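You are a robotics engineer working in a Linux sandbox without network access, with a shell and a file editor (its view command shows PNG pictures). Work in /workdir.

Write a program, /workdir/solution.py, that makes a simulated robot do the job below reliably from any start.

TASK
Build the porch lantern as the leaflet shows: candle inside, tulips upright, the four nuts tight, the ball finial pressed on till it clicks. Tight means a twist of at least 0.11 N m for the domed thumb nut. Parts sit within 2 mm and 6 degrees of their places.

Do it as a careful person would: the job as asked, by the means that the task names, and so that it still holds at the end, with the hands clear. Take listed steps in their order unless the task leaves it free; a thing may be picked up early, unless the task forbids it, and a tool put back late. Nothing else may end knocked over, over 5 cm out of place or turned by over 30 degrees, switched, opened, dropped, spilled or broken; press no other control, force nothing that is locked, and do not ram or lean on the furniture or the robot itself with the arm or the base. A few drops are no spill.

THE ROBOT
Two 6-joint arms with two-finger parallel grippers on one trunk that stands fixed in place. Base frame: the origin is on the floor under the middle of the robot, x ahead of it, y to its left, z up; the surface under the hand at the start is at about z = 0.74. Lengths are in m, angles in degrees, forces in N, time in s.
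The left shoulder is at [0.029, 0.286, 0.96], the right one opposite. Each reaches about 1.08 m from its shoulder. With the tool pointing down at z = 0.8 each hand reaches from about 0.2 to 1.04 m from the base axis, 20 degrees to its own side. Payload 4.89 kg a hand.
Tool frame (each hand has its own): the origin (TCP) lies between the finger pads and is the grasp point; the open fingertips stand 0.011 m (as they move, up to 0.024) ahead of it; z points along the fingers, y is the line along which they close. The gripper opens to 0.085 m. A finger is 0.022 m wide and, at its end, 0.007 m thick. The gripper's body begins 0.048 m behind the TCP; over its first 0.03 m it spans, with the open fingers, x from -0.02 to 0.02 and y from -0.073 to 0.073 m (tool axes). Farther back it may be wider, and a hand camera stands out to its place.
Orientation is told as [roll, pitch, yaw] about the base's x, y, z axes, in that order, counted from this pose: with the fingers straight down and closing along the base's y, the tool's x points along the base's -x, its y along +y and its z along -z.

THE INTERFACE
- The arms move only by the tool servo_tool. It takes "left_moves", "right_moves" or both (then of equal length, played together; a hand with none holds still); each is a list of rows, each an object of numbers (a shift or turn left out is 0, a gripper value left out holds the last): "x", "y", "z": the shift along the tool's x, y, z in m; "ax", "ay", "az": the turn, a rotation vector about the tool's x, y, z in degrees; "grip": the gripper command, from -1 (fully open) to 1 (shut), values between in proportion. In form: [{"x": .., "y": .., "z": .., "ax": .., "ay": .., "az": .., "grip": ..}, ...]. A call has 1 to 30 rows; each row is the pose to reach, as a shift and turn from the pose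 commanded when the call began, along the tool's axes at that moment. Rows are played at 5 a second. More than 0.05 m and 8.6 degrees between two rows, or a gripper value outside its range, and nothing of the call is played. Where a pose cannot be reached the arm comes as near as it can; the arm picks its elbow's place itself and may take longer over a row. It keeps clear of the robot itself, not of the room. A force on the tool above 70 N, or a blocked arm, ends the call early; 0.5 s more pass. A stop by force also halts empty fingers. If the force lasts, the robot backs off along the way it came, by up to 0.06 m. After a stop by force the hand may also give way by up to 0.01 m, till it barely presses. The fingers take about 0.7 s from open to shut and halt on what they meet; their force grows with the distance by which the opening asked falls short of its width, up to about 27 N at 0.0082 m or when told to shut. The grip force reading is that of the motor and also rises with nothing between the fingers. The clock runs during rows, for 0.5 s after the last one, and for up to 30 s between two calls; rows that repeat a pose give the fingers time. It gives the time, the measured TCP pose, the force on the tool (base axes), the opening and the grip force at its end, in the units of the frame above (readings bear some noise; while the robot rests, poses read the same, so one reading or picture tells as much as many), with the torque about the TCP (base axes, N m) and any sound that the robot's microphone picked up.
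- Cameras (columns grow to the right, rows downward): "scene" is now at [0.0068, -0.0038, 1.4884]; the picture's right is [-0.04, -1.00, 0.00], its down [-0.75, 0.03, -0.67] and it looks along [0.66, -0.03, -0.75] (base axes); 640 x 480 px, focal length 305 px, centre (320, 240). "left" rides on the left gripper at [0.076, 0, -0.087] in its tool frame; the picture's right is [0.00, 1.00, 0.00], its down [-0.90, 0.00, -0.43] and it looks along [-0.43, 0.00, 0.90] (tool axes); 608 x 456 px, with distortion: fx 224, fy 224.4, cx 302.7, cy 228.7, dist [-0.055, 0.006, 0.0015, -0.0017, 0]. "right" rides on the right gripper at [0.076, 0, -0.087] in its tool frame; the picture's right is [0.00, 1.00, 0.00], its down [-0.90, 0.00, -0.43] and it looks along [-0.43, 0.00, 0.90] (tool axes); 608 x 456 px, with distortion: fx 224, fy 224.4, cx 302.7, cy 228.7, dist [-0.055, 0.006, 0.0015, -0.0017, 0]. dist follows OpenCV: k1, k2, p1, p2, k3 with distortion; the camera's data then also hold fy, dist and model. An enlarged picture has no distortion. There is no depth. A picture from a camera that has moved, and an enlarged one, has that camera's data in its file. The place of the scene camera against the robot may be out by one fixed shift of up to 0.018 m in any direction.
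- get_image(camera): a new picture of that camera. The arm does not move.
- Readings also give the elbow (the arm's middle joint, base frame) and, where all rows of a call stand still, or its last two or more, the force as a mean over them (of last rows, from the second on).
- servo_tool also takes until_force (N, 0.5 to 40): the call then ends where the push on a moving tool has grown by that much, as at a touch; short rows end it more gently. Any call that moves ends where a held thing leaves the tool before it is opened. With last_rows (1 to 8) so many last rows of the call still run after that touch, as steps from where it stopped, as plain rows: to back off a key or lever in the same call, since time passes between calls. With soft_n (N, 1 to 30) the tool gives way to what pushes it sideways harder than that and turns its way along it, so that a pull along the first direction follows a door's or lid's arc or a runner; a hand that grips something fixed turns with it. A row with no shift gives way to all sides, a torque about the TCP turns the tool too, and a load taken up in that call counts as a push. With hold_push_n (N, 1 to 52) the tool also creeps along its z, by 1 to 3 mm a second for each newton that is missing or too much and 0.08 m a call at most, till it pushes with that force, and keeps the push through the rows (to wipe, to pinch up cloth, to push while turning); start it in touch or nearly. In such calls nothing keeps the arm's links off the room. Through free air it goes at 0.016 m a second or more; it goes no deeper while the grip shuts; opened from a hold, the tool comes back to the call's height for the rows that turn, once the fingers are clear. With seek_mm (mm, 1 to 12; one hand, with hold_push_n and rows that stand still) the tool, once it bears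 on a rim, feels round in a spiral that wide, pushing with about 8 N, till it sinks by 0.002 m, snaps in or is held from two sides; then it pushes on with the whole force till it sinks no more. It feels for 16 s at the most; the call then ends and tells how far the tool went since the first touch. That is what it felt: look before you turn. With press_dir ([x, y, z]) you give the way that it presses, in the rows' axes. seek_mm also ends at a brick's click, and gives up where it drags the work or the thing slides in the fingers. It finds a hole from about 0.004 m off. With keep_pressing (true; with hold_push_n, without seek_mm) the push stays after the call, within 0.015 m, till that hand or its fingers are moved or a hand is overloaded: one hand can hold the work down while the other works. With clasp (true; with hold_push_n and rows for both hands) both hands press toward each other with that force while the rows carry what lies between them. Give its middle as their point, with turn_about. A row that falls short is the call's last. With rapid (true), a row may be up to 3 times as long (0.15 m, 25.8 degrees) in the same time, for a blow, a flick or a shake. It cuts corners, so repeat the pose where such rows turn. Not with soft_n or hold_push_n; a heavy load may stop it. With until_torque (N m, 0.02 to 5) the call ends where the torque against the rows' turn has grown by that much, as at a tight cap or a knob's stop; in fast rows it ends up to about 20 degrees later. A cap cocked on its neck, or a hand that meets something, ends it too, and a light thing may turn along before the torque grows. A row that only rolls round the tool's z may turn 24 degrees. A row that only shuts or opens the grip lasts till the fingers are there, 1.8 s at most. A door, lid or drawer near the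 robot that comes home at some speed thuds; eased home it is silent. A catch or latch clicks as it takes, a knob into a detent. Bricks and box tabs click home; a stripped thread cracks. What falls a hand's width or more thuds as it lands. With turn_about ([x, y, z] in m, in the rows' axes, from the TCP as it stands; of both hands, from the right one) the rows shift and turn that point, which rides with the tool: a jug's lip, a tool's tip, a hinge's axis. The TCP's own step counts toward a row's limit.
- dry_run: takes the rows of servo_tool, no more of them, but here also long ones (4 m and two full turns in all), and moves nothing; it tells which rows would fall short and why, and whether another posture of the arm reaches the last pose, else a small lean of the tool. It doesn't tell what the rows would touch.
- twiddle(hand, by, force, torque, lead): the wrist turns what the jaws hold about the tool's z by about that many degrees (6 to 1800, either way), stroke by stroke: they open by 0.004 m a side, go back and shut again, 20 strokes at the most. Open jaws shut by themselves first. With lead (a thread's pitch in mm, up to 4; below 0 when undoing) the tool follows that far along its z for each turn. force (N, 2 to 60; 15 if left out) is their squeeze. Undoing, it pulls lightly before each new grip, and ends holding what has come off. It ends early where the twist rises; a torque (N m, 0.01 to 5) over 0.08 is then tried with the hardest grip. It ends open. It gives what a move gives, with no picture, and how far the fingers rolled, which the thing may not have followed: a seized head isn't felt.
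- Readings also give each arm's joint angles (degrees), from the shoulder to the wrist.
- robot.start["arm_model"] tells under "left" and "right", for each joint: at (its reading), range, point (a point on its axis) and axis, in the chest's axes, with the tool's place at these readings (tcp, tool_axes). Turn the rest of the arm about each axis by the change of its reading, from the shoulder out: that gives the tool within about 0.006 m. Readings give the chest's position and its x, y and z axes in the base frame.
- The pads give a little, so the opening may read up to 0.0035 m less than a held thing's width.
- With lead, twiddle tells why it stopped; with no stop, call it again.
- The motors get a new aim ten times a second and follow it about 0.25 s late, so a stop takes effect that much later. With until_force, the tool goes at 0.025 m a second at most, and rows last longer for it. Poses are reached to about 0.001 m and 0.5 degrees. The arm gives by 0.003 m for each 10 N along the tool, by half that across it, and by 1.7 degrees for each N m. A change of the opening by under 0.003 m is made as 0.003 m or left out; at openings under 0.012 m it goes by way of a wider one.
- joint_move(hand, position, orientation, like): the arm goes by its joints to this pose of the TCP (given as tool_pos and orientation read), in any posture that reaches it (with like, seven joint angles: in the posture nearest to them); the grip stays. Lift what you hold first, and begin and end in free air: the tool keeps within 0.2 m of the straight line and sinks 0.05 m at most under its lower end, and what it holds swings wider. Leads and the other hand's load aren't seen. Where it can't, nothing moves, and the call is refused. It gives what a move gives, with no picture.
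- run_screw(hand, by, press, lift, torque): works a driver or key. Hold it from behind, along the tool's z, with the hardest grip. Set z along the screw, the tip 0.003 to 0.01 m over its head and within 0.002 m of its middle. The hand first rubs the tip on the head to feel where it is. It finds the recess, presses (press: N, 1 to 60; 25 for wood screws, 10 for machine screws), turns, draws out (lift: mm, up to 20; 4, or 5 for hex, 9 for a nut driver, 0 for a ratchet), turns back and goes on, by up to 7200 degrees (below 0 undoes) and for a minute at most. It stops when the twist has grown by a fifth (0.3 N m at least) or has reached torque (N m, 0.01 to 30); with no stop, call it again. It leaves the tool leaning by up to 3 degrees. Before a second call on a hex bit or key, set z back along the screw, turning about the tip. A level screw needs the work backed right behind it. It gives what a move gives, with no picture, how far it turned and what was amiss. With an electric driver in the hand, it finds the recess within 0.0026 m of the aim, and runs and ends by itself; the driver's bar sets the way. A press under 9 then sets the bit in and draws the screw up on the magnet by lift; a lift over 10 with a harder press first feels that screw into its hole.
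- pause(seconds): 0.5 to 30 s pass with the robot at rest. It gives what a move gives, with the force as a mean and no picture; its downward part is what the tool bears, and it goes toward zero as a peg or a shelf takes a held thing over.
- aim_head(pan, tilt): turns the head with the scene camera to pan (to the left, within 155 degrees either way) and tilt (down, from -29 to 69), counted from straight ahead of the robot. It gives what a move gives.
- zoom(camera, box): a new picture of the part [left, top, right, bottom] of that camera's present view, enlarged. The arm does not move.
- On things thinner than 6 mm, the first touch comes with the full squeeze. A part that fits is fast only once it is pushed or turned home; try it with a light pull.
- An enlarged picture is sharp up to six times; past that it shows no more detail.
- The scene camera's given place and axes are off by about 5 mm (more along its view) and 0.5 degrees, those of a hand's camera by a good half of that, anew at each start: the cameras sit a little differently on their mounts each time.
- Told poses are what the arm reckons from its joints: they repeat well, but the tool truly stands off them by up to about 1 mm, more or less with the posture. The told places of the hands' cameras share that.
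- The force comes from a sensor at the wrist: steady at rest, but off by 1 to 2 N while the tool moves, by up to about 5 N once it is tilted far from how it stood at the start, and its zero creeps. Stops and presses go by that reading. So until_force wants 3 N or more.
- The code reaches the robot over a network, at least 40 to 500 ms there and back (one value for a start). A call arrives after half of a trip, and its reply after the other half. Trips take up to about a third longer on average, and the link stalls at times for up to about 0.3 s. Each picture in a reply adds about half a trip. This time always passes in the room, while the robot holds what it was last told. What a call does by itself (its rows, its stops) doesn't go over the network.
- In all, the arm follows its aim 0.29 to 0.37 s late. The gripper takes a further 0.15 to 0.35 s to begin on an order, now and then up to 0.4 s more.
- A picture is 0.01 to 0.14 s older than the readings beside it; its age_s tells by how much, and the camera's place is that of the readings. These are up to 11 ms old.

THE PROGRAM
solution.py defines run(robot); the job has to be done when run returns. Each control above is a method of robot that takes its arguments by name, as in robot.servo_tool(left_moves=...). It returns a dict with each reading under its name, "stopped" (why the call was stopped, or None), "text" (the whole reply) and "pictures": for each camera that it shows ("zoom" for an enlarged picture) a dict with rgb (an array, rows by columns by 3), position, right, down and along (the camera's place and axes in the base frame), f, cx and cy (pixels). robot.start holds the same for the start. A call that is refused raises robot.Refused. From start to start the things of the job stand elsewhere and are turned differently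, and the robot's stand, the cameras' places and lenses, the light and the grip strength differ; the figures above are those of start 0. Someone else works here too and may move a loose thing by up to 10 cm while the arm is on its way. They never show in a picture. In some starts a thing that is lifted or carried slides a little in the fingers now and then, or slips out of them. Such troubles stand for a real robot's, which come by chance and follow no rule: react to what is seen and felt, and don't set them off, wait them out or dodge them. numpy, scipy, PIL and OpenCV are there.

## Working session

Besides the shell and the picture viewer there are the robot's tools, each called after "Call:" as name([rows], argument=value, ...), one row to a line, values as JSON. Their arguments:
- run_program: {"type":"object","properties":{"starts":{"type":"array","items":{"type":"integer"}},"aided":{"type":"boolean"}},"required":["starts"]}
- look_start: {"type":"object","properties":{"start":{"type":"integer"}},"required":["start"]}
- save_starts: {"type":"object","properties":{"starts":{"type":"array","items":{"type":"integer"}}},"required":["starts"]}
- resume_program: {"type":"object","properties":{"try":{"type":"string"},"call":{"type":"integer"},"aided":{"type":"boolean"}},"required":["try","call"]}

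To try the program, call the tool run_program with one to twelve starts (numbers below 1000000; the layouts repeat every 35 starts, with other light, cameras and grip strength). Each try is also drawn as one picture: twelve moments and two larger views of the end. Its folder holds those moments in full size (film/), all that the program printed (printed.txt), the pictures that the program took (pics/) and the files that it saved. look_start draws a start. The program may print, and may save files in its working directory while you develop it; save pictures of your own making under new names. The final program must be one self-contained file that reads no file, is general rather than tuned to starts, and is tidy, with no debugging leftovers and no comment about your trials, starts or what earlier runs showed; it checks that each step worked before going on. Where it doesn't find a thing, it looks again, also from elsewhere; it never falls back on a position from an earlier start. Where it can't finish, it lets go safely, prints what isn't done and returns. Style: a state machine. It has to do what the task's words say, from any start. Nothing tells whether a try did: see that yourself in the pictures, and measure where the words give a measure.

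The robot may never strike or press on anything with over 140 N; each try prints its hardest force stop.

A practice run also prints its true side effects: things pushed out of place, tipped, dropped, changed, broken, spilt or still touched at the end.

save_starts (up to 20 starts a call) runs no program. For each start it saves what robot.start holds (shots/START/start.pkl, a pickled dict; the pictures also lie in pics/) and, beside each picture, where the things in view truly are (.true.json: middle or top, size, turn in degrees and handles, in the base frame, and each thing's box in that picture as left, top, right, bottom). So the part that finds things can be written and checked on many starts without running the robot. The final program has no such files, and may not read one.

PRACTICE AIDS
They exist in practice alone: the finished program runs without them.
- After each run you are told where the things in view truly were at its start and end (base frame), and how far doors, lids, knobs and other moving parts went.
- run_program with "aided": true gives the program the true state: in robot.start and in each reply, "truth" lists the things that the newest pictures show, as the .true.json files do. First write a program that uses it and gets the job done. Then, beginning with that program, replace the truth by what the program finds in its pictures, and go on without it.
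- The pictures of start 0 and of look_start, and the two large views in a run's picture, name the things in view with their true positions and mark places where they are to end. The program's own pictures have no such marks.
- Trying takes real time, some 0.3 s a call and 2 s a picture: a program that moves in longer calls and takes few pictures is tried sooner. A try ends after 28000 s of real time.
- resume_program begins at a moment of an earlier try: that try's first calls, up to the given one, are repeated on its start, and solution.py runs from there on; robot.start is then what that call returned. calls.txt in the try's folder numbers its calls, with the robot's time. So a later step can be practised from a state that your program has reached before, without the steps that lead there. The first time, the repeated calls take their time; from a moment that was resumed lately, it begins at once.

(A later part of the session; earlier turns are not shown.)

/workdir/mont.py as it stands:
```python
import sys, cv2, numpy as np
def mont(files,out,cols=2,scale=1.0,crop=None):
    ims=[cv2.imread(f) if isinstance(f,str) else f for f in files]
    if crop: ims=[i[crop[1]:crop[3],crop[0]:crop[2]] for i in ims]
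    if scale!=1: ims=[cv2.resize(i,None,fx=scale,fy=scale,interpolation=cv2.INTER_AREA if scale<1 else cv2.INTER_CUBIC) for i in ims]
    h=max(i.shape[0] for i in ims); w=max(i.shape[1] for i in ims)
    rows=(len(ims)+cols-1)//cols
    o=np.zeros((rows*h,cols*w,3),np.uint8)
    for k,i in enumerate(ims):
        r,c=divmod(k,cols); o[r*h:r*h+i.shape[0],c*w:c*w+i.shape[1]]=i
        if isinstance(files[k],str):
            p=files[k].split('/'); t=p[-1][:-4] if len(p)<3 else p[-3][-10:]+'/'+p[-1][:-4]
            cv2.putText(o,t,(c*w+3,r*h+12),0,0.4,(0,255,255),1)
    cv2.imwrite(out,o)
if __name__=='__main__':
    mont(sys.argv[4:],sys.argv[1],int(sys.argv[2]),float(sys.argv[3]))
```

Call:
run_program(starts=[25,26,27,28,29,30,31,32,33,34], aided=false)

```text
start 25: the program ran to its end; ended at 2383 s after 664 calls; force stops 0; side effects: none; picture: runs/033_start25/film.png
truly, at the start (base frame, m): lantern base middle [0.476, 0.094, 0.828], turned -80.0 degrees; candle holder middle [0.335, -0.213, 0.758], turned -176.0 degrees; battery candle middle [0.471, -0.136, 0.78], turned 157.0 degrees; grooved corner post middle [0.445, 0.23, 0.809], turned -90.0 degrees; tulip panel middle [0.42, -0.05, 0.807], turned -90.0 degrees; grooved corner post middle [0.525, 0.23, 0.809], turned -90.0 degrees; tulip panel middle [0.465, -0.05, 0.807], turned -90.0 degrees; grooved corner post middle [0.445, 0.29, 0.809], turned 0.0 degrees; tulip panel middle [0.51, -0.05, 0.807], turned -90.0 degrees; grooved corner post middle [0.525, 0.29, 0.809], turned 0.0 degrees; tulip panel middle [0.555, -0.05, 0.807], turned -90.0 degrees; lantern top frame middle [0.52, 0.405, 0.766], turned -90.0 degrees; lantern roof middle [0.566, -0.185, 0.78], turned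 150.0 degrees; domed thumb nut middle [0.276, 0.084, 0.747], turned 113.0 degrees; domed thumb nut middle [0.568, 0.254, 0.756], turned -10.0 degrees; domed thumb nut middle [0.273, 0.369, 0.747], turned 174.0 degrees
truly, at the end (base frame, m): lantern base middle [0.476, 0.094, 0.828], turned -80.0 degrees; battery candle middle [0.475, 0.094, 0.801], turned 107.0 degrees; grooved corner post middle [0.517, 0.152, 0.827], turned -171.0 degrees; tulip panel middle [0.526, 0.102, 0.828], turned -80.0 degrees; grooved corner post middle [0.418, 0.136, 0.827], turned -80.0 degrees; tulip panel middle [0.485, 0.046, 0.828], turned -170.0 degrees; grooved corner post middle [0.534, 0.054, 0.827], turned 100.0 degrees; tulip panel middle [0.467, 0.144, 0.828], turned -171.0 degrees; grooved corner post middle [0.435, 0.037, 0.827], turned 10.0 degrees; tulip panel middle [0.427, 0.086, 0.828], turned -81.0 degrees; lantern top frame middle [0.476, 0.095, 0.892], turned -80.0 degrees; lantern roof middle [0.477, 0.095, 0.92], turned -170.0 degrees; domed thumb nut middle [0.517, 0.152, 0.907], turned -23.0 degrees; domed thumb nut middle [0.534, 0.053, 0.907], turned 22.0 degrees; domed thumb nut middle [0.418, 0.135, 0.907], turned -143.0 degrees; domed thumb nut middle [0.435, 0.037, 0.907], turned -36.0 degrees
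fitted a holder
fitted a candle
fitted a post
fitted a post
fitted a post
fitted a post
fitted a panel
fitted a panel
fitted a panel
fitted a panel
fitted a frame
the nut stands 0.20 N m
fitted a nut
the nut stands 0.19 N m
fitted a nut
the nut stands 0.16 N m
fitted a nut
the nut stands 0.17 N m
fitted a nut
fitted a roof
locate: the finial is not where it was
locate: the finial is not where it was
locate: the finial is not where it was
locate: the finial is not where it was
locate: the finial is not where it was
locate: the finial is not where it was
locate: the finial is not where it was
locate: the finial has shifted
locate: the finial is not where it was
locate: the finial is not where it was
locate: the finial is not where it was
locate: the finial is not where it was
locate: the finial is not where it was
not done: finial

start 26: the program ran to its end; ended at 2157 s after 666 calls; force stops 0; side effects: none; picture: runs/033_start26/film.png
truly, at the start (base frame, m): lantern base middle [0.309, 0.054, 0.828], turned 170.0 degrees; candle holder middle [0.424, -0.309, 0.758], turned 78.0 degrees; battery candle middle [0.328, -0.218, 0.78], turned -72.0 degrees; grooved corner post middle [0.395, 0.18, 0.809], turned -90.0 degrees; tulip panel middle [0.37, -0.1, 0.807], turned -90.0 degrees; grooved corner post middle [0.475, 0.18, 0.809], turned -90.0 degrees; tulip panel middle [0.415, -0.1, 0.807], turned -90.0 degrees; grooved corner post middle [0.395, 0.24, 0.809], turned 0.0 degrees; tulip panel middle [0.46, -0.1, 0.807], turned -90.0 degrees; grooved corner post middle [0.475, 0.24, 0.809], turned 0.0 degrees; tulip panel middle [0.505, -0.1, 0.807], turned -90.0 degrees; lantern top frame middle [0.47, 0.355, 0.766], turned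 -90.0 degrees; lantern roof middle [0.541, -0.246, 0.78], turned 169.0 degrees; domed thumb nut middle [0.445, 0.13, 0.756], turned -136.0 degrees; domed thumb nut middle [0.514, 0.158, 0.756], turned -80.0 degrees; domed thumb nut middle [0.266, 0.181, 0.756], turned 159.0 degrees
truly, at the end (base frame, m): lantern base middle [0.308, 0.053, 0.828], turned 170.0 degrees; grooved corner post middle [0.367, 0.093, 0.827], turned 170.0 degrees; tulip panel middle [0.358, 0.044, 0.828], turned -100.0 degrees; grooved corner post middle [0.268, 0.111, 0.827], turned -100.0 degrees; grooved corner post middle [0.349, -0.005, 0.827], turned 80.0 degrees; tulip panel middle [0.3, 0.003, 0.828], turned 170.0 degrees; grooved corner post middle [0.251, 0.012, 0.827], turned -10.0 degrees; tulip panel middle [0.259, 0.061, 0.828], turned -100.0 degrees; lantern top frame middle [0.308, 0.053, 0.892], turned -100.0 degrees; lantern roof middle [0.308, 0.053, 0.92], turned 170.0 degrees; domed thumb nut middle [0.25, 0.013, 0.907], turned -101.0 degrees; domed thumb nut middle [0.349, -0.005, 0.907], turned -6.0 degrees; domed thumb nut middle [0.268, 0.111, 0.907], turned -26.0 degrees; domed thumb nut middle [0.366, 0.093, 0.907], turned -55.0 degrees; ball finial middle [0.308, 0.053, 0.958], turned 126.0 degrees; folded red t-shirt middle [0.58, 0.585, 0.771], turned -89.0 degrees
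fitted a holder
fitted a candle
fitted a post
fitted a post
fitted a post
fitted a post
fitted a panel
fitted a panel
fitted a panel
fitted a panel
fitted a frame
the nut stands 0.20 N m
fitted a nut
the nut stands 0.17 N m
fitted a nut
the nut stands 0.18 N m
fitted a nut
the nut stands 0.15 N m
fitted a nut
fitted a roof
fitted a finial
the lantern is built

start 27: the program ran to its end; ended at 2231 s after 648 calls; force stops 0; side effects: none; picture: runs/033_start27/film.png
truly, at the start (base frame, m): lantern base middle [0.519, 0.105, 0.828], turned -157.0 degrees; candle holder middle [0.389, -0.18, 0.758], turned 123.0 degrees; battery candle middle [0.315, -0.065, 0.78], turned -81.0 degrees; grooved corner post middle [0.453, 0.238, 0.809], turned -90.0 degrees; tulip panel middle [0.428, -0.042, 0.807], turned -90.0 degrees; grooved corner post middle [0.533, 0.238, 0.809], turned -90.0 degrees; tulip panel middle [0.473, -0.042, 0.807], turned -90.0 degrees; grooved corner post middle [0.453, 0.298, 0.809], turned 0.0 degrees; tulip panel middle [0.518, -0.042, 0.807], turned -90.0 degrees; grooved corner post middle [0.533, 0.298, 0.809], turned 0.0 degrees; tulip panel middle [0.563, -0.042, 0.807], turned -90.0 degrees; lantern top frame middle [0.528, 0.413, 0.766], turned -90.0 degrees; lantern roof middle [0.616, -0.243, 0.779], turned -24.0 degrees; domed thumb nut middle [0.421, 0.237, 0.756], turned -94.0 degrees; domed thumb nut middle [0.414, 0.386, 0.756], turned -54.0 degrees; domed thumb nut middle [0.332, 0.171, 0.756], turned 129.0 degrees
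truly, at the end (base frame, m): lantern base middle [0.519, 0.107, 0.828], turned -160.0 degrees; candle holder middle [0.519, 0.106, 0.776], turned 144.0 degrees; grooved corner post middle [0.548, 0.171, 0.827], turned -160.0 degrees; tulip panel middle [0.566, 0.124, 0.828], turned -69.0 degrees; grooved corner post middle [0.455, 0.136, 0.827], turned -69.0 degrees; tulip panel middle [0.537, 0.06, 0.828], turned -160.0 degrees; grooved corner post middle [0.584, 0.077, 0.827], turned 109.0 degrees; tulip panel middle [0.501, 0.154, 0.828], turned -160.0 degrees; grooved corner post middle [0.49, 0.043, 0.827], turned 20.0 degrees; tulip panel middle [0.473, 0.09, 0.828], turned -70.0 degrees; lantern top frame middle [0.519, 0.107, 0.892], turned -70.0 degrees; lantern roof middle [0.519, 0.107, 0.92], turned 21.0 degrees; domed thumb nut middle [0.49, 0.042, 0.907], turned 24.0 degrees; domed thumb nut middle [0.455, 0.136, 0.907], turned -136.0 degrees; domed thumb nut middle [0.583, 0.077, 0.907], turned -137.0 degrees; domed thumb nut middle [0.548, 0.171, 0.907], turned -96.0 degrees
fitted a holder
fitted a candle
fitted a post
fitted a post
fitted a post
fitted a post
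fitted a panel
fitted a panel
fitted a panel
fitted a panel
fitted a frame
the nut stands 0.26 N m
fitted a nut
the nut stands 0.16 N m
fitted a nut
locate: the nut is not where it was
the nut stands 0.15 N m
fitted a nut
set_down: the left arm stopped in row 8 (left hand): the held thing left the tool; the commanded pose is now the measured one
the nut stands 0.25 N m
fitted a nut
fitted a roof
fitted a finial
the lantern is built

start 28: the program ran to its end; ended at 2022 s after 569 calls; force stops 0; side effects: none; picture: runs/033_start28/film.png
truly, at the start (base frame, m): lantern base middle [0.539, 0.076, 0.828], turned -90.0 degrees; candle holder middle [0.419, -0.225, 0.758], turned 54.0 degrees; battery candle middle [0.365, -0.141, 0.78], turned 17.0 degrees; grooved corner post middle [0.499, 0.196, 0.809], turned -90.0 degrees; tulip panel middle [0.474, -0.084, 0.807], turned -90.0 degrees; grooved corner post middle [0.579, 0.196, 0.809], turned -90.0 degrees; tulip panel middle [0.519, -0.084, 0.807], turned -90.0 degrees; grooved corner post middle [0.499, 0.256, 0.809], turned 0.0 degrees; tulip panel middle [0.564, -0.084, 0.807], turned -90.0 degrees; grooved corner post middle [0.579, 0.256, 0.809], turned 0.0 degrees; tulip panel middle [0.609, -0.084, 0.807], turned -90.0 degrees; lantern top frame middle [0.573, 0.371, 0.766], turned -90.0 degrees; lantern roof middle [0.576, -0.278, 0.78], turned 93.0 degrees; domed thumb nut middle [0.373, 0.163, 0.756], turned 64.0 degrees; domed thumb nut middle [0.36, 0.1, 0.756], turned -89.0 degrees; domed thumb nut middle [0.359, 0.01, 0.756], turned -144.0 degrees
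truly, at the end (base frame, m): lantern base middle [0.538, 0.074, 0.828], turned -92.0 degrees; grooved corner post middle [0.59, 0.122, 0.827], turned 178.0 degrees; tulip panel middle [0.588, 0.072, 0.828], turned -92.0 degrees; grooved corner post middle [0.487, 0.025, 0.827], turned -2.0 degrees; tulip panel middle [0.54, 0.124, 0.828], turned 178.0 degrees; grooved corner post middle [0.586, 0.022, 0.827], turned 87.0 degrees; tulip panel middle [0.537, 0.024, 0.828], turned 178.0 degrees; grooved corner post middle [0.49, 0.126, 0.827], turned -92.0 degrees; tulip panel middle [0.489, 0.075, 0.828], turned -92.0 degrees; lantern top frame middle [0.538, 0.073, 0.892], turned -92.0 degrees; lantern roof middle [0.539, 0.074, 0.92], turned 88.0 degrees; domed thumb nut middle [0.487, 0.026, 0.907], turned -1.0 degrees; domed thumb nut middle [0.587, 0.022, 0.907], turned -75.0 degrees; domed thumb nut middle [0.49, 0.126, 0.907], turned 103.0 degrees; domed thumb nut middle [0.59, 0.122, 0.907], turned 150.0 degrees; ball finial middle [0.539, 0.074, 0.958], turned 13.0 degrees
fitted a holder
fitted a candle
fitted a post
fitted a post
fitted a post
fitted a post
fitted a panel
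fitted a panel
fitted a panel
fitted a panel
fitted a frame
the nut stands 0.17 N m
fitted a nut
the nut stands 0.16 N m
fitted a nut
the nut stands 0.18 N m
fitted a nut
the nut stands 0.18 N m
fitted a nut
fitted a roof
fitted a finial
the lantern is built

start 29: the program ran to its end; ended at 1785 s after 539 calls; force stops 0; side effects: none; picture: runs/033_start29/film.png
truly, at the start (base frame, m): lantern base middle [0.381, 0.006, 0.828], turned -100.0 degrees; candle holder middle [0.384, -0.288, 0.758], turned -122.0 degrees; battery candle middle [0.303, -0.17, 0.78], turned 103.0 degrees; grooved corner post middle [0.445, 0.13, 0.809], turned -90.0 degrees; tulip panel middle [0.42, -0.15, 0.807], turned -90.0 degrees; grooved corner post middle [0.525, 0.13, 0.809], turned -90.0 degrees; tulip panel middle [0.465, -0.15, 0.807], turned -90.0 degrees; grooved corner post middle [0.445, 0.19, 0.809], turned 0.0 degrees; tulip panel middle [0.51, -0.15, 0.807], turned -90.0 degrees; grooved corner post middle [0.525, 0.19, 0.809], turned 0.0 degrees; tulip panel middle [0.555, -0.15, 0.807], turned -90.0 degrees; lantern top frame middle [0.52, 0.305, 0.766], turned -90.0 degrees; lantern roof middle [0.609, -0.318, 0.779], turned 106.0 degrees; domed thumb nut middle [0.42, -0.224, 0.756], turned -102.0 degrees; domed thumb nut middle [0.573, 0.216, 0.756], turned -12.0 degrees; domed thumb nut middle [0.294, 0.104, 0.756], turned -59.0 degrees
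truly, at the end (base frame, m): lantern base middle [0.382, 0.007, 0.828], turned -100.0 degrees; grooved corner post middle [0.44, 0.047, 0.827], turned 171.0 degrees; tulip panel middle [0.431, -0.003, 0.828], turned -100.0 degrees; grooved corner post middle [0.341, 0.064, 0.827], turned -100.0 degrees; tulip panel middle [0.391, 0.055, 0.828], turned 170.0 degrees; grooved corner post middle [0.422, -0.052, 0.827], turned 79.0 degrees; tulip panel middle [0.373, -0.043, 0.828], turned 170.0 degrees; grooved corner post middle [0.324, -0.034, 0.827], turned -10.0 degrees; tulip panel middle [0.333, 0.015, 0.828], turned -100.0 degrees; lantern top frame middle [0.382, 0.007, 0.892], turned -100.0 degrees; lantern roof middle [0.612, -0.318, 0.779], turned 104.0 degrees; domed thumb nut middle [0.422, -0.051, 0.907], turned -9.0 degrees; domed thumb nut middle [0.552, 0.273, 0.756], turned 15.0 degrees; domed thumb nut middle [0.44, 0.047, 0.907], turned -5.0 degrees; domed thumb nut middle [0.341, 0.065, 0.907], turned -77.0 degrees; ball finial middle [0.589, -0.158, 0.759], turned 68.0 degrees
fitted a holder
fitted a candle
fitted a post
fitted a post
fitted a post
fitted a post
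fitted a panel
fitted a panel
fitted a panel
fitted a panel
fitted a frame
the nut stands 0.20 N m
fitted a nut
the nut stands 0.17 N m
fitted a nut
locate: the nut is not where it was
the nut stands 0.23 N m
fitted a nut
choose: no way to take a nut
choose: no way to take a nut
choose: no way to take a nut
choose: no way to take a nut
choose: no way to take a nut
choose: no way to take a nut
choose: no way to take a nut
choose: no way to take a nut
choose: no way to take a nut
choose: no way to take a nut
choose: no way to take a nut
choose: no way to take a nut
choose: no way to take a nut
not done: nut, roof, finial

start 30: the program ran to its end; ended at 2235 s after 667 calls; force stops 0; side effects: none; picture: runs/033_start30/film.png
truly, at the start (base frame, m): lantern base middle [0.369, -0.038, 0.828], turned -93.0 degrees; candle holder middle [0.365, -0.349, 0.758], turned 149.0 degrees; battery candle middle [0.272, -0.313, 0.78], turned -151.0 degrees; grooved corner post middle [0.397, 0.091, 0.809], turned -91.0 degrees; tulip panel middle [0.366, -0.189, 0.807], turned -91.0 degrees; grooved corner post middle [0.477, 0.089, 0.809], turned -91.0 degrees; tulip panel middle [0.411, -0.19, 0.807], turned -91.0 degrees; grooved corner post middle [0.399, 0.151, 0.809], turned -1.0 degrees; tulip panel middle [0.456, -0.191, 0.807], turned -91.0 degrees; grooved corner post middle [0.479, 0.149, 0.809], turned -1.0 degrees; tulip panel middle [0.501, -0.192, 0.807], turned -91.0 degrees; lantern top frame middle [0.476, 0.264, 0.766], turned -91.0 degrees; lantern roof middle [0.551, -0.355, 0.779], turned 70.0 degrees; domed thumb nut middle [0.25, -0.188, 0.756], turned -92.0 degrees; domed thumb nut middle [0.334, 0.15, 0.756], turned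 48.0 degrees; domed thumb nut middle [0.251, 0.218, 0.756], turned -168.0 degrees
truly, at the end (base frame, m): lantern base middle [0.369, -0.037, 0.828], turned -96.0 degrees; grooved corner post middle [0.424, 0.008, 0.827], turned 173.0 degrees; grooved corner post middle [0.315, -0.082, 0.827], turned -5.0 degrees; tulip panel middle [0.374, 0.013, 0.828], turned 175.0 degrees; grooved corner post middle [0.414, -0.092, 0.827], turned 85.0 degrees; tulip panel middle [0.364, -0.086, 0.828], turned 174.0 degrees; grooved corner post middle [0.324, 0.018, 0.827], turned -96.0 degrees; tulip panel middle [0.319, -0.032, 0.828], turned -96.0 degrees; lantern top frame middle [0.369, -0.037, 0.892], turned -95.0 degrees; lantern roof middle [0.369, -0.037, 0.92], turned 85.0 degrees; domed thumb nut middle [0.414, -0.091, 0.907], turned 10.0 degrees; domed thumb nut middle [0.315, -0.082, 0.907], turned 159.0 degrees; domed thumb nut middle [0.325, 0.018, 0.907], turned -64.0 degrees; domed thumb nut middle [0.424, 0.008, 0.907], turned -36.0 degrees; ball finial middle [0.369, -0.037, 0.958], turned -51.0 degrees; folded red t-shirt middle [0.58, 0.485, 0.771], turned -89.0 degrees
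grasp: the fingers missed the holder
the holder is gone from its place
fitted a holder
fitted a candle
fitted a post
fitted a post
fitted a post
fitted a post
fitted a panel
fitted a panel
fitted a panel
fitted a panel
fitted a frame
the nut stands 0.15 N m
fitted a nut
lift: the left arm stopped in row 4 (left hand): the held thing left the tool; the commanded pose is now the measured one
the nut stands 0.16 N m
fitted a nut
the nut stands 0.13 N m
fitted a nut
set_down: the left arm stopped in row 7 (left hand): the held thing left the tool; the commanded pose is now the measured one
the nut stands 0.15 N m
fitted a nut
fitted a roof
fitted a finial
the lantern is built

start 31: the program ran to its end; ended at 412 s after 153 calls; force stops 0; side effects: none; picture: runs/033_start31/film.png
truly, at the start (base frame, m): lantern base middle [0.732, -0.005, 0.828], turned 177.0 degrees; candle holder middle [0.814, -0.411, 0.757], turned 106.0 degrees; battery candle middle [0.56, -0.329, 0.78], turned -19.0 degrees; grooved corner post middle [0.691, 0.092, 0.809], turned -89.0 degrees; tulip panel middle [0.669, -0.188, 0.807], turned -89.0 degrees; grooved corner post middle [0.771, 0.093, 0.809], turned -89.0 degrees; tulip panel middle [0.714, -0.188, 0.807], turned -89.0 degrees; grooved corner post middle [0.691, 0.152, 0.809], turned 1.0 degrees; tulip panel middle [0.759, -0.187, 0.807], turned -89.0 degrees; grooved corner post middle [0.771, 0.153, 0.809], turned 1.0 degrees; tulip panel middle [0.804, -0.187, 0.807], turned -89.0 degrees; lantern top frame middle [0.765, 0.268, 0.766], turned -89.0 degrees; lantern roof middle [0.7, -0.33, 0.78], turned 101.0 degrees; domed thumb nut middle [0.64, -0.246, 0.756], turned -36.0 degrees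; domed thumb nut middle [0.571, 0.269, 0.756], turned 156.0 degrees; domed thumb nut middle [0.524, -0.088, 0.747], turned 121.0 degrees
truly, at the end (base frame, m): lantern base middle [0.732, -0.005, 0.828], turned 177.0 degrees; candle holder middle [0.814, -0.411, 0.757], turned 106.0 degrees; battery candle middle [0.56, -0.329, 0.78], turned -19.0 degrees; grooved corner post middle [0.691, 0.092, 0.809], turned -89.0 degrees; tulip panel middle [0.669, -0.188, 0.807], turned -89.0 degrees; grooved corner post middle [0.771, 0.093, 0.809], turned -89.0 degrees; tulip panel middle [0.714, -0.188, 0.807], turned -89.0 degrees; grooved corner post middle [0.691, 0.152, 0.809], turned 1.0 degrees; tulip panel middle [0.759, -0.187, 0.807], turned -89.0 degrees; grooved corner post middle [0.771, 0.153, 0.809], turned 1.0 degrees; tulip panel middle [0.804, -0.187, 0.807], turned -89.0 degrees; lantern top frame middle [0.765, 0.268, 0.766], turned -89.0 degrees; lantern roof middle [0.7, -0.33, 0.78], turned 101.0 degrees; domed thumb nut middle [0.64, -0.246, 0.756], turned -36.0 degrees; domed thumb nut middle [0.571, 0.269, 0.756], turned 156.0 degrees; domed thumb nut middle [0.524, -0.088, 0.747], turned 121.0 degrees
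locate: the holder has shifted
locate: the holder has shifted
locate: the holder has shifted
locate: the holder has shifted
locate: the holder has shifted
locate: the holder has shifted
locate: the holder has shifted
locate: the holder has shifted
locate: the holder has shifted
locate: the holder has shifted
locate: the holder has shifted
locate: the holder has shifted
not done: holder, candle, post, post, post, post, panel, panel, panel, panel, frame, nut, nut, nut, nut, roof, finial

start 32: the program ran to its end; ended at 2169 s after 676 calls; force stops 0; side effects: none; picture: runs/033_start32/film.png
truly, at the start (base frame, m): lantern base middle [0.383, 0.11, 0.828], turned 167.0 degrees; candle holder middle [0.425, -0.276, 0.756], turned -54.0 degrees; battery candle middle [0.342, -0.128, 0.78], turned 127.0 degrees; grooved corner post middle [0.445, 0.23, 0.809], turned -90.0 degrees; tulip panel middle [0.42, -0.05, 0.807], turned -90.0 degrees; grooved corner post middle [0.525, 0.23, 0.809], turned -90.0 degrees; tulip panel middle [0.465, -0.05, 0.807], turned -90.0 degrees; grooved corner post middle [0.445, 0.29, 0.809], turned 0.0 degrees; tulip panel middle [0.51, -0.05, 0.807], turned -90.0 degrees; grooved corner post middle [0.525, 0.29, 0.809], turned 0.0 degrees; tulip panel middle [0.555, -0.05, 0.807], turned -90.0 degrees; lantern top frame middle [0.52, 0.405, 0.766], turned -90.0 degrees; lantern roof middle [0.547, -0.235, 0.78], turned 119.0 degrees; domed thumb nut middle [0.373, 0.425, 0.756], turned -42.0 degrees; domed thumb nut middle [0.316, 0.343, 0.756], turned -60.0 degrees; domed thumb nut middle [0.372, 0.339, 0.756], turned -179.0 degrees
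truly, at the end (base frame, m): lantern base middle [0.383, 0.11, 0.828], turned 167.0 degrees; grooved corner post middle [0.443, 0.147, 0.827], turned 167.0 degrees; tulip panel middle [0.432, 0.099, 0.828], turned -103.0 degrees; grooved corner post middle [0.345, 0.17, 0.827], turned -103.0 degrees; tulip panel middle [0.394, 0.158, 0.828], turned 167.0 degrees; grooved corner post middle [0.42, 0.05, 0.827], turned 76.0 degrees; tulip panel middle [0.371, 0.061, 0.828], turned 167.0 degrees; grooved corner post middle [0.323, 0.072, 0.827], turned -14.0 degrees; tulip panel middle [0.334, 0.121, 0.828], turned -103.0 degrees; lantern top frame middle [0.383, 0.11, 0.892], turned -103.0 degrees; lantern roof middle [0.383, 0.11, 0.92], turned 167.0 degrees; domed thumb nut middle [0.42, 0.05, 0.907], turned -1.0 degrees; domed thumb nut middle [0.323, 0.072, 0.907], turned -29.0 degrees; domed thumb nut middle [0.345, 0.17, 0.907], turned 2.0 degrees; domed thumb nut middle [0.443, 0.147, 0.907], turned 78.0 degrees; ball finial middle [0.383, 0.11, 0.958], turned 34.0 degrees
locate: the holder is not where it was
fitted a holder
fitted a candle
fitted a post
fitted a post
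fitted a post
fitted a post
fitted a panel
fitted a panel
fitted a panel
fitted a panel
fitted a frame
the nut stands 0.17 N m
fitted a nut
the nut stands 0.14 N m
fitted a nut
lift: the left arm stopped in row 4 (left hand): the held thing left the tool; the commanded pose is now the measured one
locate: the nut is not where it was
locate: the nut is not where it was
the nut stands 0.18 N m
fitted a nut
the nut stands 0.17 N m
fitted a nut
fitted a roof
set_down: the right arm stopped in row 6 (right hand): the held thing left the tool; the commanded pose is now the measured one
fitted a finial
the lantern is built

start 33: the program ran to its end; ended at 2307 s after 684 calls; force stops 0; side effects: none; picture: runs/033_start33/film.png
truly, at the start (base frame, m): lantern base middle [0.45, 0.048, 0.828], turned 104.0 degrees; candle holder middle [0.346, -0.303, 0.758], turned 23.0 degrees; battery candle middle [0.218, 0.125, 0.775], turned 124.0 degrees; grooved corner post middle [0.395, 0.18, 0.809], turned -90.0 degrees; tulip panel middle [0.37, -0.1, 0.807], turned -90.0 degrees; grooved corner post middle [0.475, 0.18, 0.809], turned -90.0 degrees; tulip panel middle [0.415, -0.1, 0.807], turned -90.0 degrees; grooved corner post middle [0.395, 0.24, 0.809], turned 0.0 degrees; tulip panel middle [0.46, -0.1, 0.807], turned -90.0 degrees; grooved corner post middle [0.475, 0.24, 0.809], turned 0.0 degrees; tulip panel middle [0.505, -0.1, 0.807], turned -90.0 degrees; lantern top frame middle [0.47, 0.355, 0.766], turned -90.0 degrees; lantern roof middle [0.529, -0.316, 0.78], turned 167.0 degrees; domed thumb nut middle [0.361, 0.193, 0.756], turned 7.0 degrees; domed thumb nut middle [0.273, -0.097, 0.756], turned -46.0 degrees; domed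 thumb nut middle [0.494, 0.459, 0.747], turned 58.0 degrees
truly, at the end (base frame, m): lantern base middle [0.449, 0.049, 0.828], turned 102.0 degrees; grooved corner post middle [0.39, 0.088, 0.827], turned -78.0 degrees; tulip panel middle [0.459, 0.001, 0.828], turned -168.0 degrees; grooved corner post middle [0.508, 0.011, 0.827], turned 101.0 degrees; tulip panel middle [0.439, 0.098, 0.828], turned -169.0 degrees; grooved corner post middle [0.41, -0.009, 0.827], turned 10.0 degrees; tulip panel middle [0.4, 0.04, 0.828], turned -79.0 degrees; lantern top frame middle [0.448, 0.05, 0.892], turned -78.0 degrees; lantern roof middle [0.449, 0.05, 0.92], turned -168.0 degrees; domed thumb nut middle [0.41, -0.01, 0.907], turned -66.0 degrees; domed thumb nut middle [0.488, 0.108, 0.907], turned 8.0 degrees; domed thumb nut middle [0.39, 0.088, 0.907], turned 35.0 degrees; domed thumb nut middle [0.508, 0.01, 0.907], turned -30.0 degrees; ball finial middle [0.449, 0.05, 0.958], turned -79.0 degrees; folded red t-shirt middle [0.586, 0.602, 0.771], turned -97.0 degrees; blue t-shirt middle [0.614, -0.483, 0.772], its own corners (two of the hem, then the upper outer ends) [[0.609, -0.404, 0.741], [0.619, -0.476, 0.741], [0.516, -0.533, 0.741], [0.691, -0.428, 0.741]], the middle of its top edge [0.592, -0.567, 0.745], 20% lying open
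fitted a holder
fitted a candle
fitted a post
fitted a post
fitted a post
fitted a post
fitted a panel
fitted a panel
fitted a panel
fitted a panel
fitted a frame
the nut stands 0.16 N m
fitted a nut
the nut stands 0.18 N m
fitted a nut
the nut stands 0.21 N m
fitted a nut
grasp: the fingers met something on the way to the nut
grasp: the fingers met something on the way to the nut
the nut stands 0.21 N m
fitted a nut
fitted a roof
fitted a finial
the lantern is built

start 34: the program ran to its end; ended at 2139 s after 623 calls; force stops 0; side effects: none; picture: runs/033_start34/film.png
truly, at the start (base frame, m): lantern base middle [0.561, 0.062, 0.828], turned -21.0 degrees; candle holder middle [0.72, -0.299, 0.749], turned -141.0 degrees; battery candle middle [0.361, -0.17, 0.78], turned 175.0 degrees; grooved corner post middle [0.495, 0.18, 0.809], turned -90.0 degrees; tulip panel middle [0.47, -0.1, 0.807], turned -90.0 degrees; grooved corner post middle [0.575, 0.18, 0.809], turned -90.0 degrees; tulip panel middle [0.515, -0.1, 0.807], turned -90.0 degrees; grooved corner post middle [0.495, 0.24, 0.809], turned 0.0 degrees; tulip panel middle [0.56, -0.1, 0.807], turned -90.0 degrees; grooved corner post middle [0.575, 0.24, 0.809], turned 0.0 degrees; tulip panel middle [0.605, -0.1, 0.807], turned -90.0 degrees; lantern top frame middle [0.57, 0.355, 0.766], turned -90.0 degrees; lantern roof middle [0.501, -0.232, 0.78], turned -138.0 degrees; domed thumb nut middle [0.388, 0.386, 0.756], turned 43.0 degrees; domed thumb nut middle [0.456, 0.303, 0.756], turned 114.0 degrees; domed thumb nut middle [0.467, 0.364, 0.756], turned -152.0 degrees
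truly, at the end (base frame, m): lantern base middle [0.561, 0.063, 0.828], turned -23.0 degrees; candle holder middle [0.561, 0.063, 0.776], turned -89.0 degrees; battery candle middle [0.562, 0.062, 0.801], turned -148.0 degrees; grooved corner post middle [0.627, 0.089, 0.827], turned 157.0 degrees; tulip panel middle [0.607, 0.043, 0.828], turned -113.0 degrees; grooved corner post middle [0.535, 0.129, 0.827], turned -113.0 degrees; tulip panel middle [0.581, 0.108, 0.828], turned 157.0 degrees; grooved corner post middle [0.587, -0.003, 0.827], turned 68.0 degrees; tulip panel middle [0.541, 0.017, 0.828], turned 156.0 degrees; grooved corner post middle [0.495, 0.037, 0.827], turned -24.0 degrees; tulip panel middle [0.515, 0.083, 0.828], turned -114.0 degrees; lantern top frame middle [0.561, 0.063, 0.892], turned -113.0 degrees; lantern roof middle [0.561, 0.063, 0.92], turned -113.0 degrees; domed thumb nut middle [0.495, 0.037, 0.907], turned -11.0 degrees; domed thumb nut middle [0.587, -0.003, 0.907], turned -53.0 degrees; domed thumb nut middle [0.627, 0.089, 0.907], turned -21.0 degrees
fitted a holder
fitted a candle
fitted a post
fitted a post
fitted a post
fitted a post
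fitted a panel
fitted a panel
fitted a panel
fitted a panel
carry: the left arm stopped in row 5 (left hand): the held thing left the tool; the commanded pose is now the measured one
fitted a frame
the nut stands 0.17 N m
fitted a nut
the nut stands 0.18 N m
fitted a nut
the nut stands 0.16 N m
fitted a nut
the nut stands 0.17 N m
fitted a nut
fitted a roof
fitted a finial
the lantern is built
```

View /workdir/runs/033_start25/film.png

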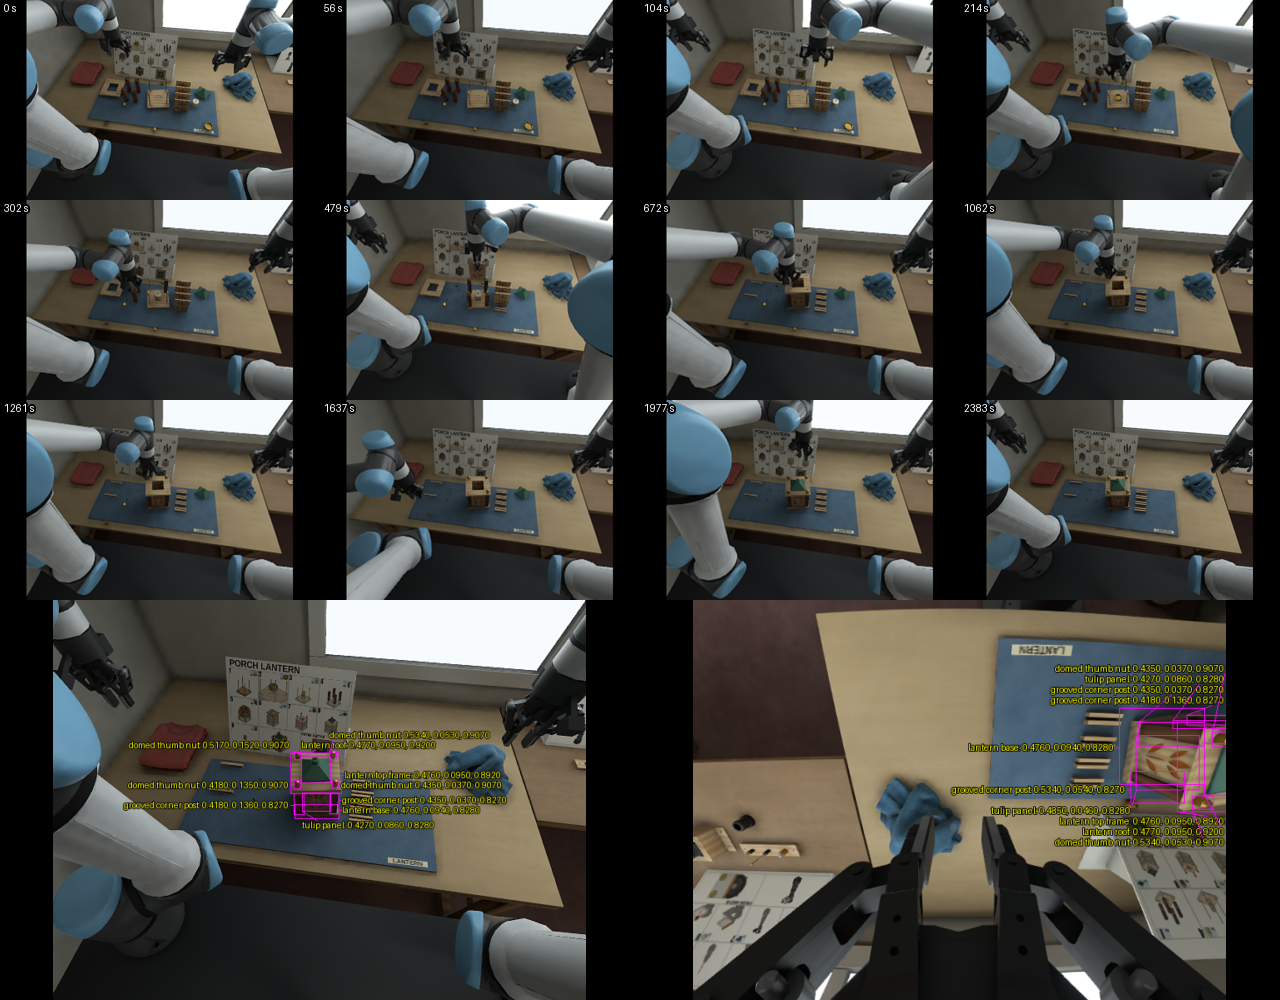

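View /workdir/runs/033_start29/film.png

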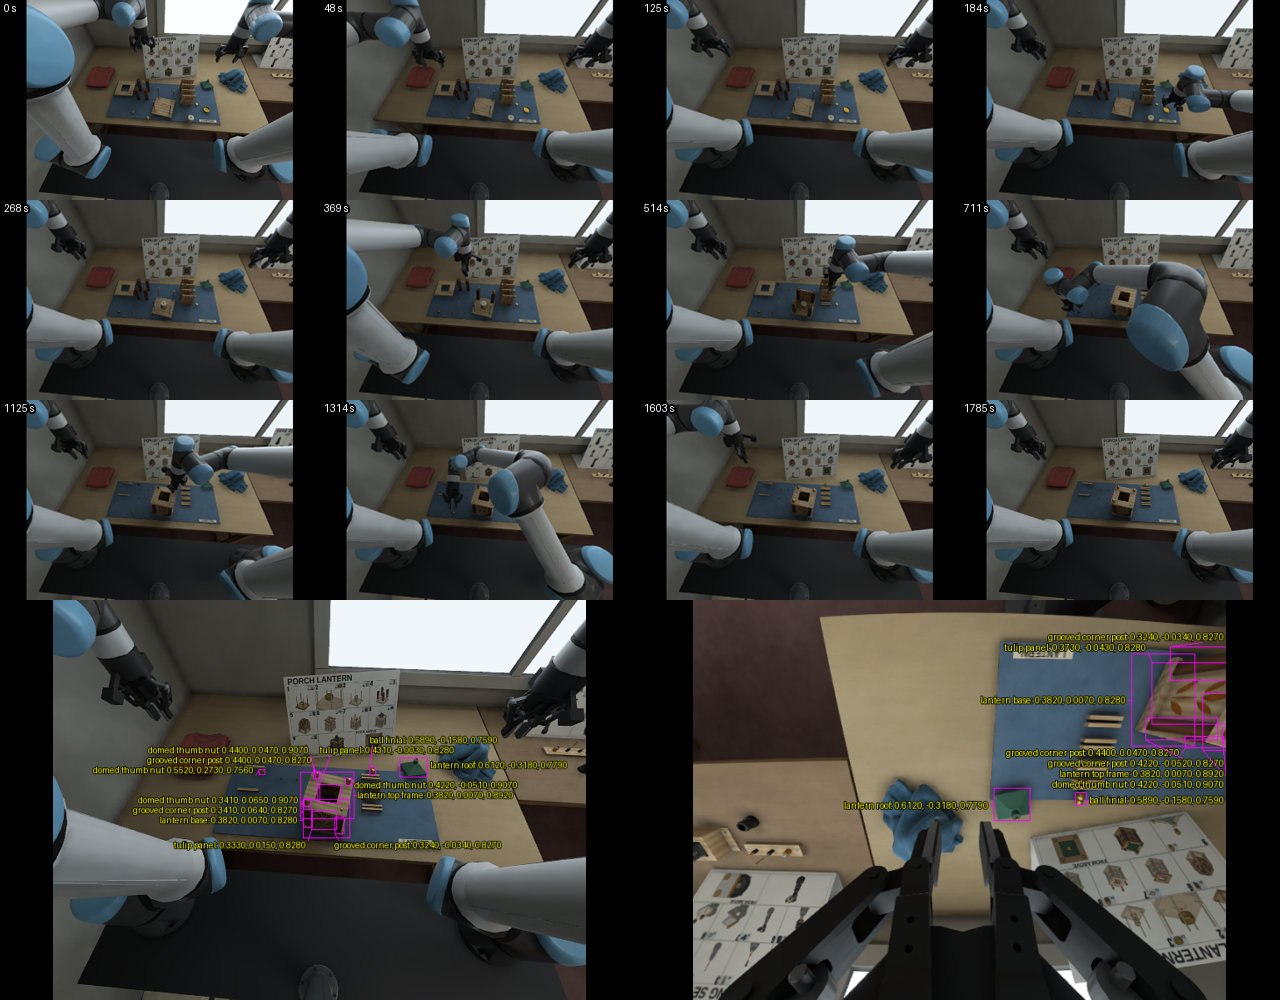

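View /workdir/runs/033_start31/film.png

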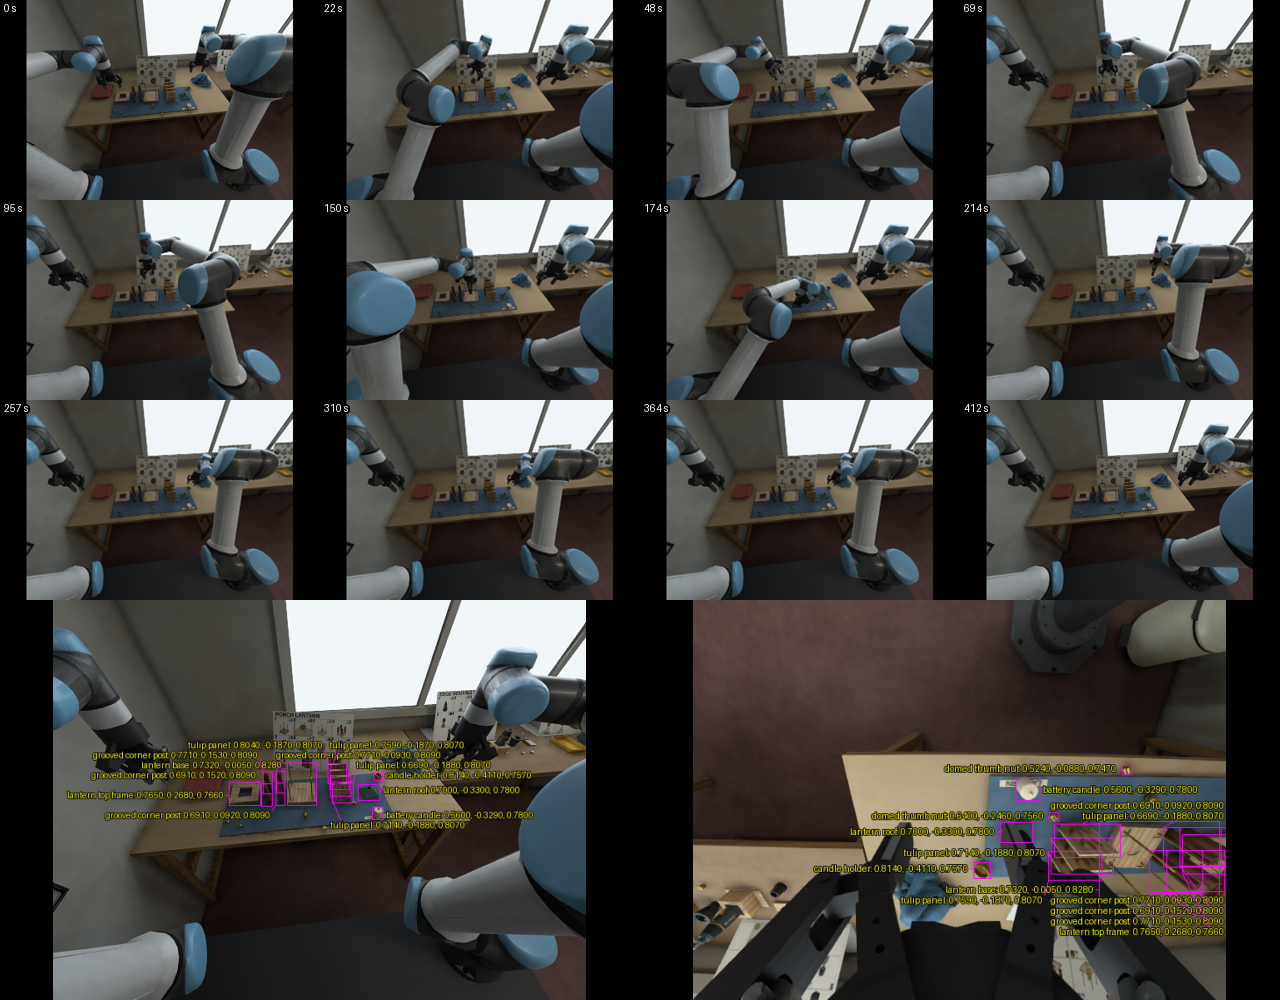

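```bash
cd /workdir; cp solution.py tmp/sol_033.py; rm -rf tmp/src_033; cp -r src tmp/src_033; ls runs/033_start31 runs/033_start31/pics | head -40; ls runs/033_start25/pics | wc -l; tail -30 runs/033_start31/calls.txt | cut -c1-200
```

```text
runs/033_start31:
calls.txt
film
film.png
pics
printed.txt
solution.py

runs/033_start31/pics:
000_left.json
000_left.png
000_right.json
000_right.png
000_scene.json
000_scene.png
004_zoom.json
004_zoom.png
007_zoom.json
007_zoom.png
009_zoom.json
009_zoom.png
012_zoom.json
012_zoom.png
014_zoom.json
014_zoom.png
017_zoom.json
017_zoom.png
019_zoom.json
019_zoom.png
022_zoom.json
022_zoom.png
024_zoom.json
024_zoom.png
027_zoom.json
027_zoom.png
030_zoom.json
030_zoom.png
032_zoom.json
032_zoom.png
036_zoom.json
412
124 334.1 s zoom
125 339.2 s servo_tool
126 339.3 s zoom
127 345.4 s servo_tool
128 345.6 s zoom
129 348.8 s servo_tool
130 352.2 s servo_tool
131 352.4 s zoom
132 357.4 s servo_tool
133 357.6 s zoom
134 363.6 s servo_tool
135 363.8 s zoom
136 367.1 s servo_tool
137 370.3 s servo_tool
138 370.5 s zoom
139 375.6 s servo_tool
140 375.8 s zoom
141 381.8 s servo_tool
142 382.0 s zoom
143 385.2 s servo_tool
144 388.4 s servo_tool
145 388.6 s zoom
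146 393.8 s servo_tool
147 393.9 s zoom
148 399.9 s servo_tool
149 400.1 s zoom
150 403.3 s servo_tool
151 406.5 s servo_tool
152 406.7 s zoom
153 411.4 s servo_tool
```

```bash
cd /workdir; python3 mont.py tmp/a31.png 4 0.55 $(ls runs/033_start31/pics/*zoom.png | tail -8); python3 mont.py tmp/a25.png 4 0.55 $(ls runs/033_start25/pics/*zoom.png | tail -16); python3 mont.py tmp/a29.png 4 0.55 $(ls runs/033_start29/pics/*zoom.png | tail -4); python3 -c "
from PIL import Image
for n in (31,25,29): print(Image.open(f'tmp/a{n}.png').size)"
```

```text
(1336, 500)
(1336, 1000)
(1336, 250)
```

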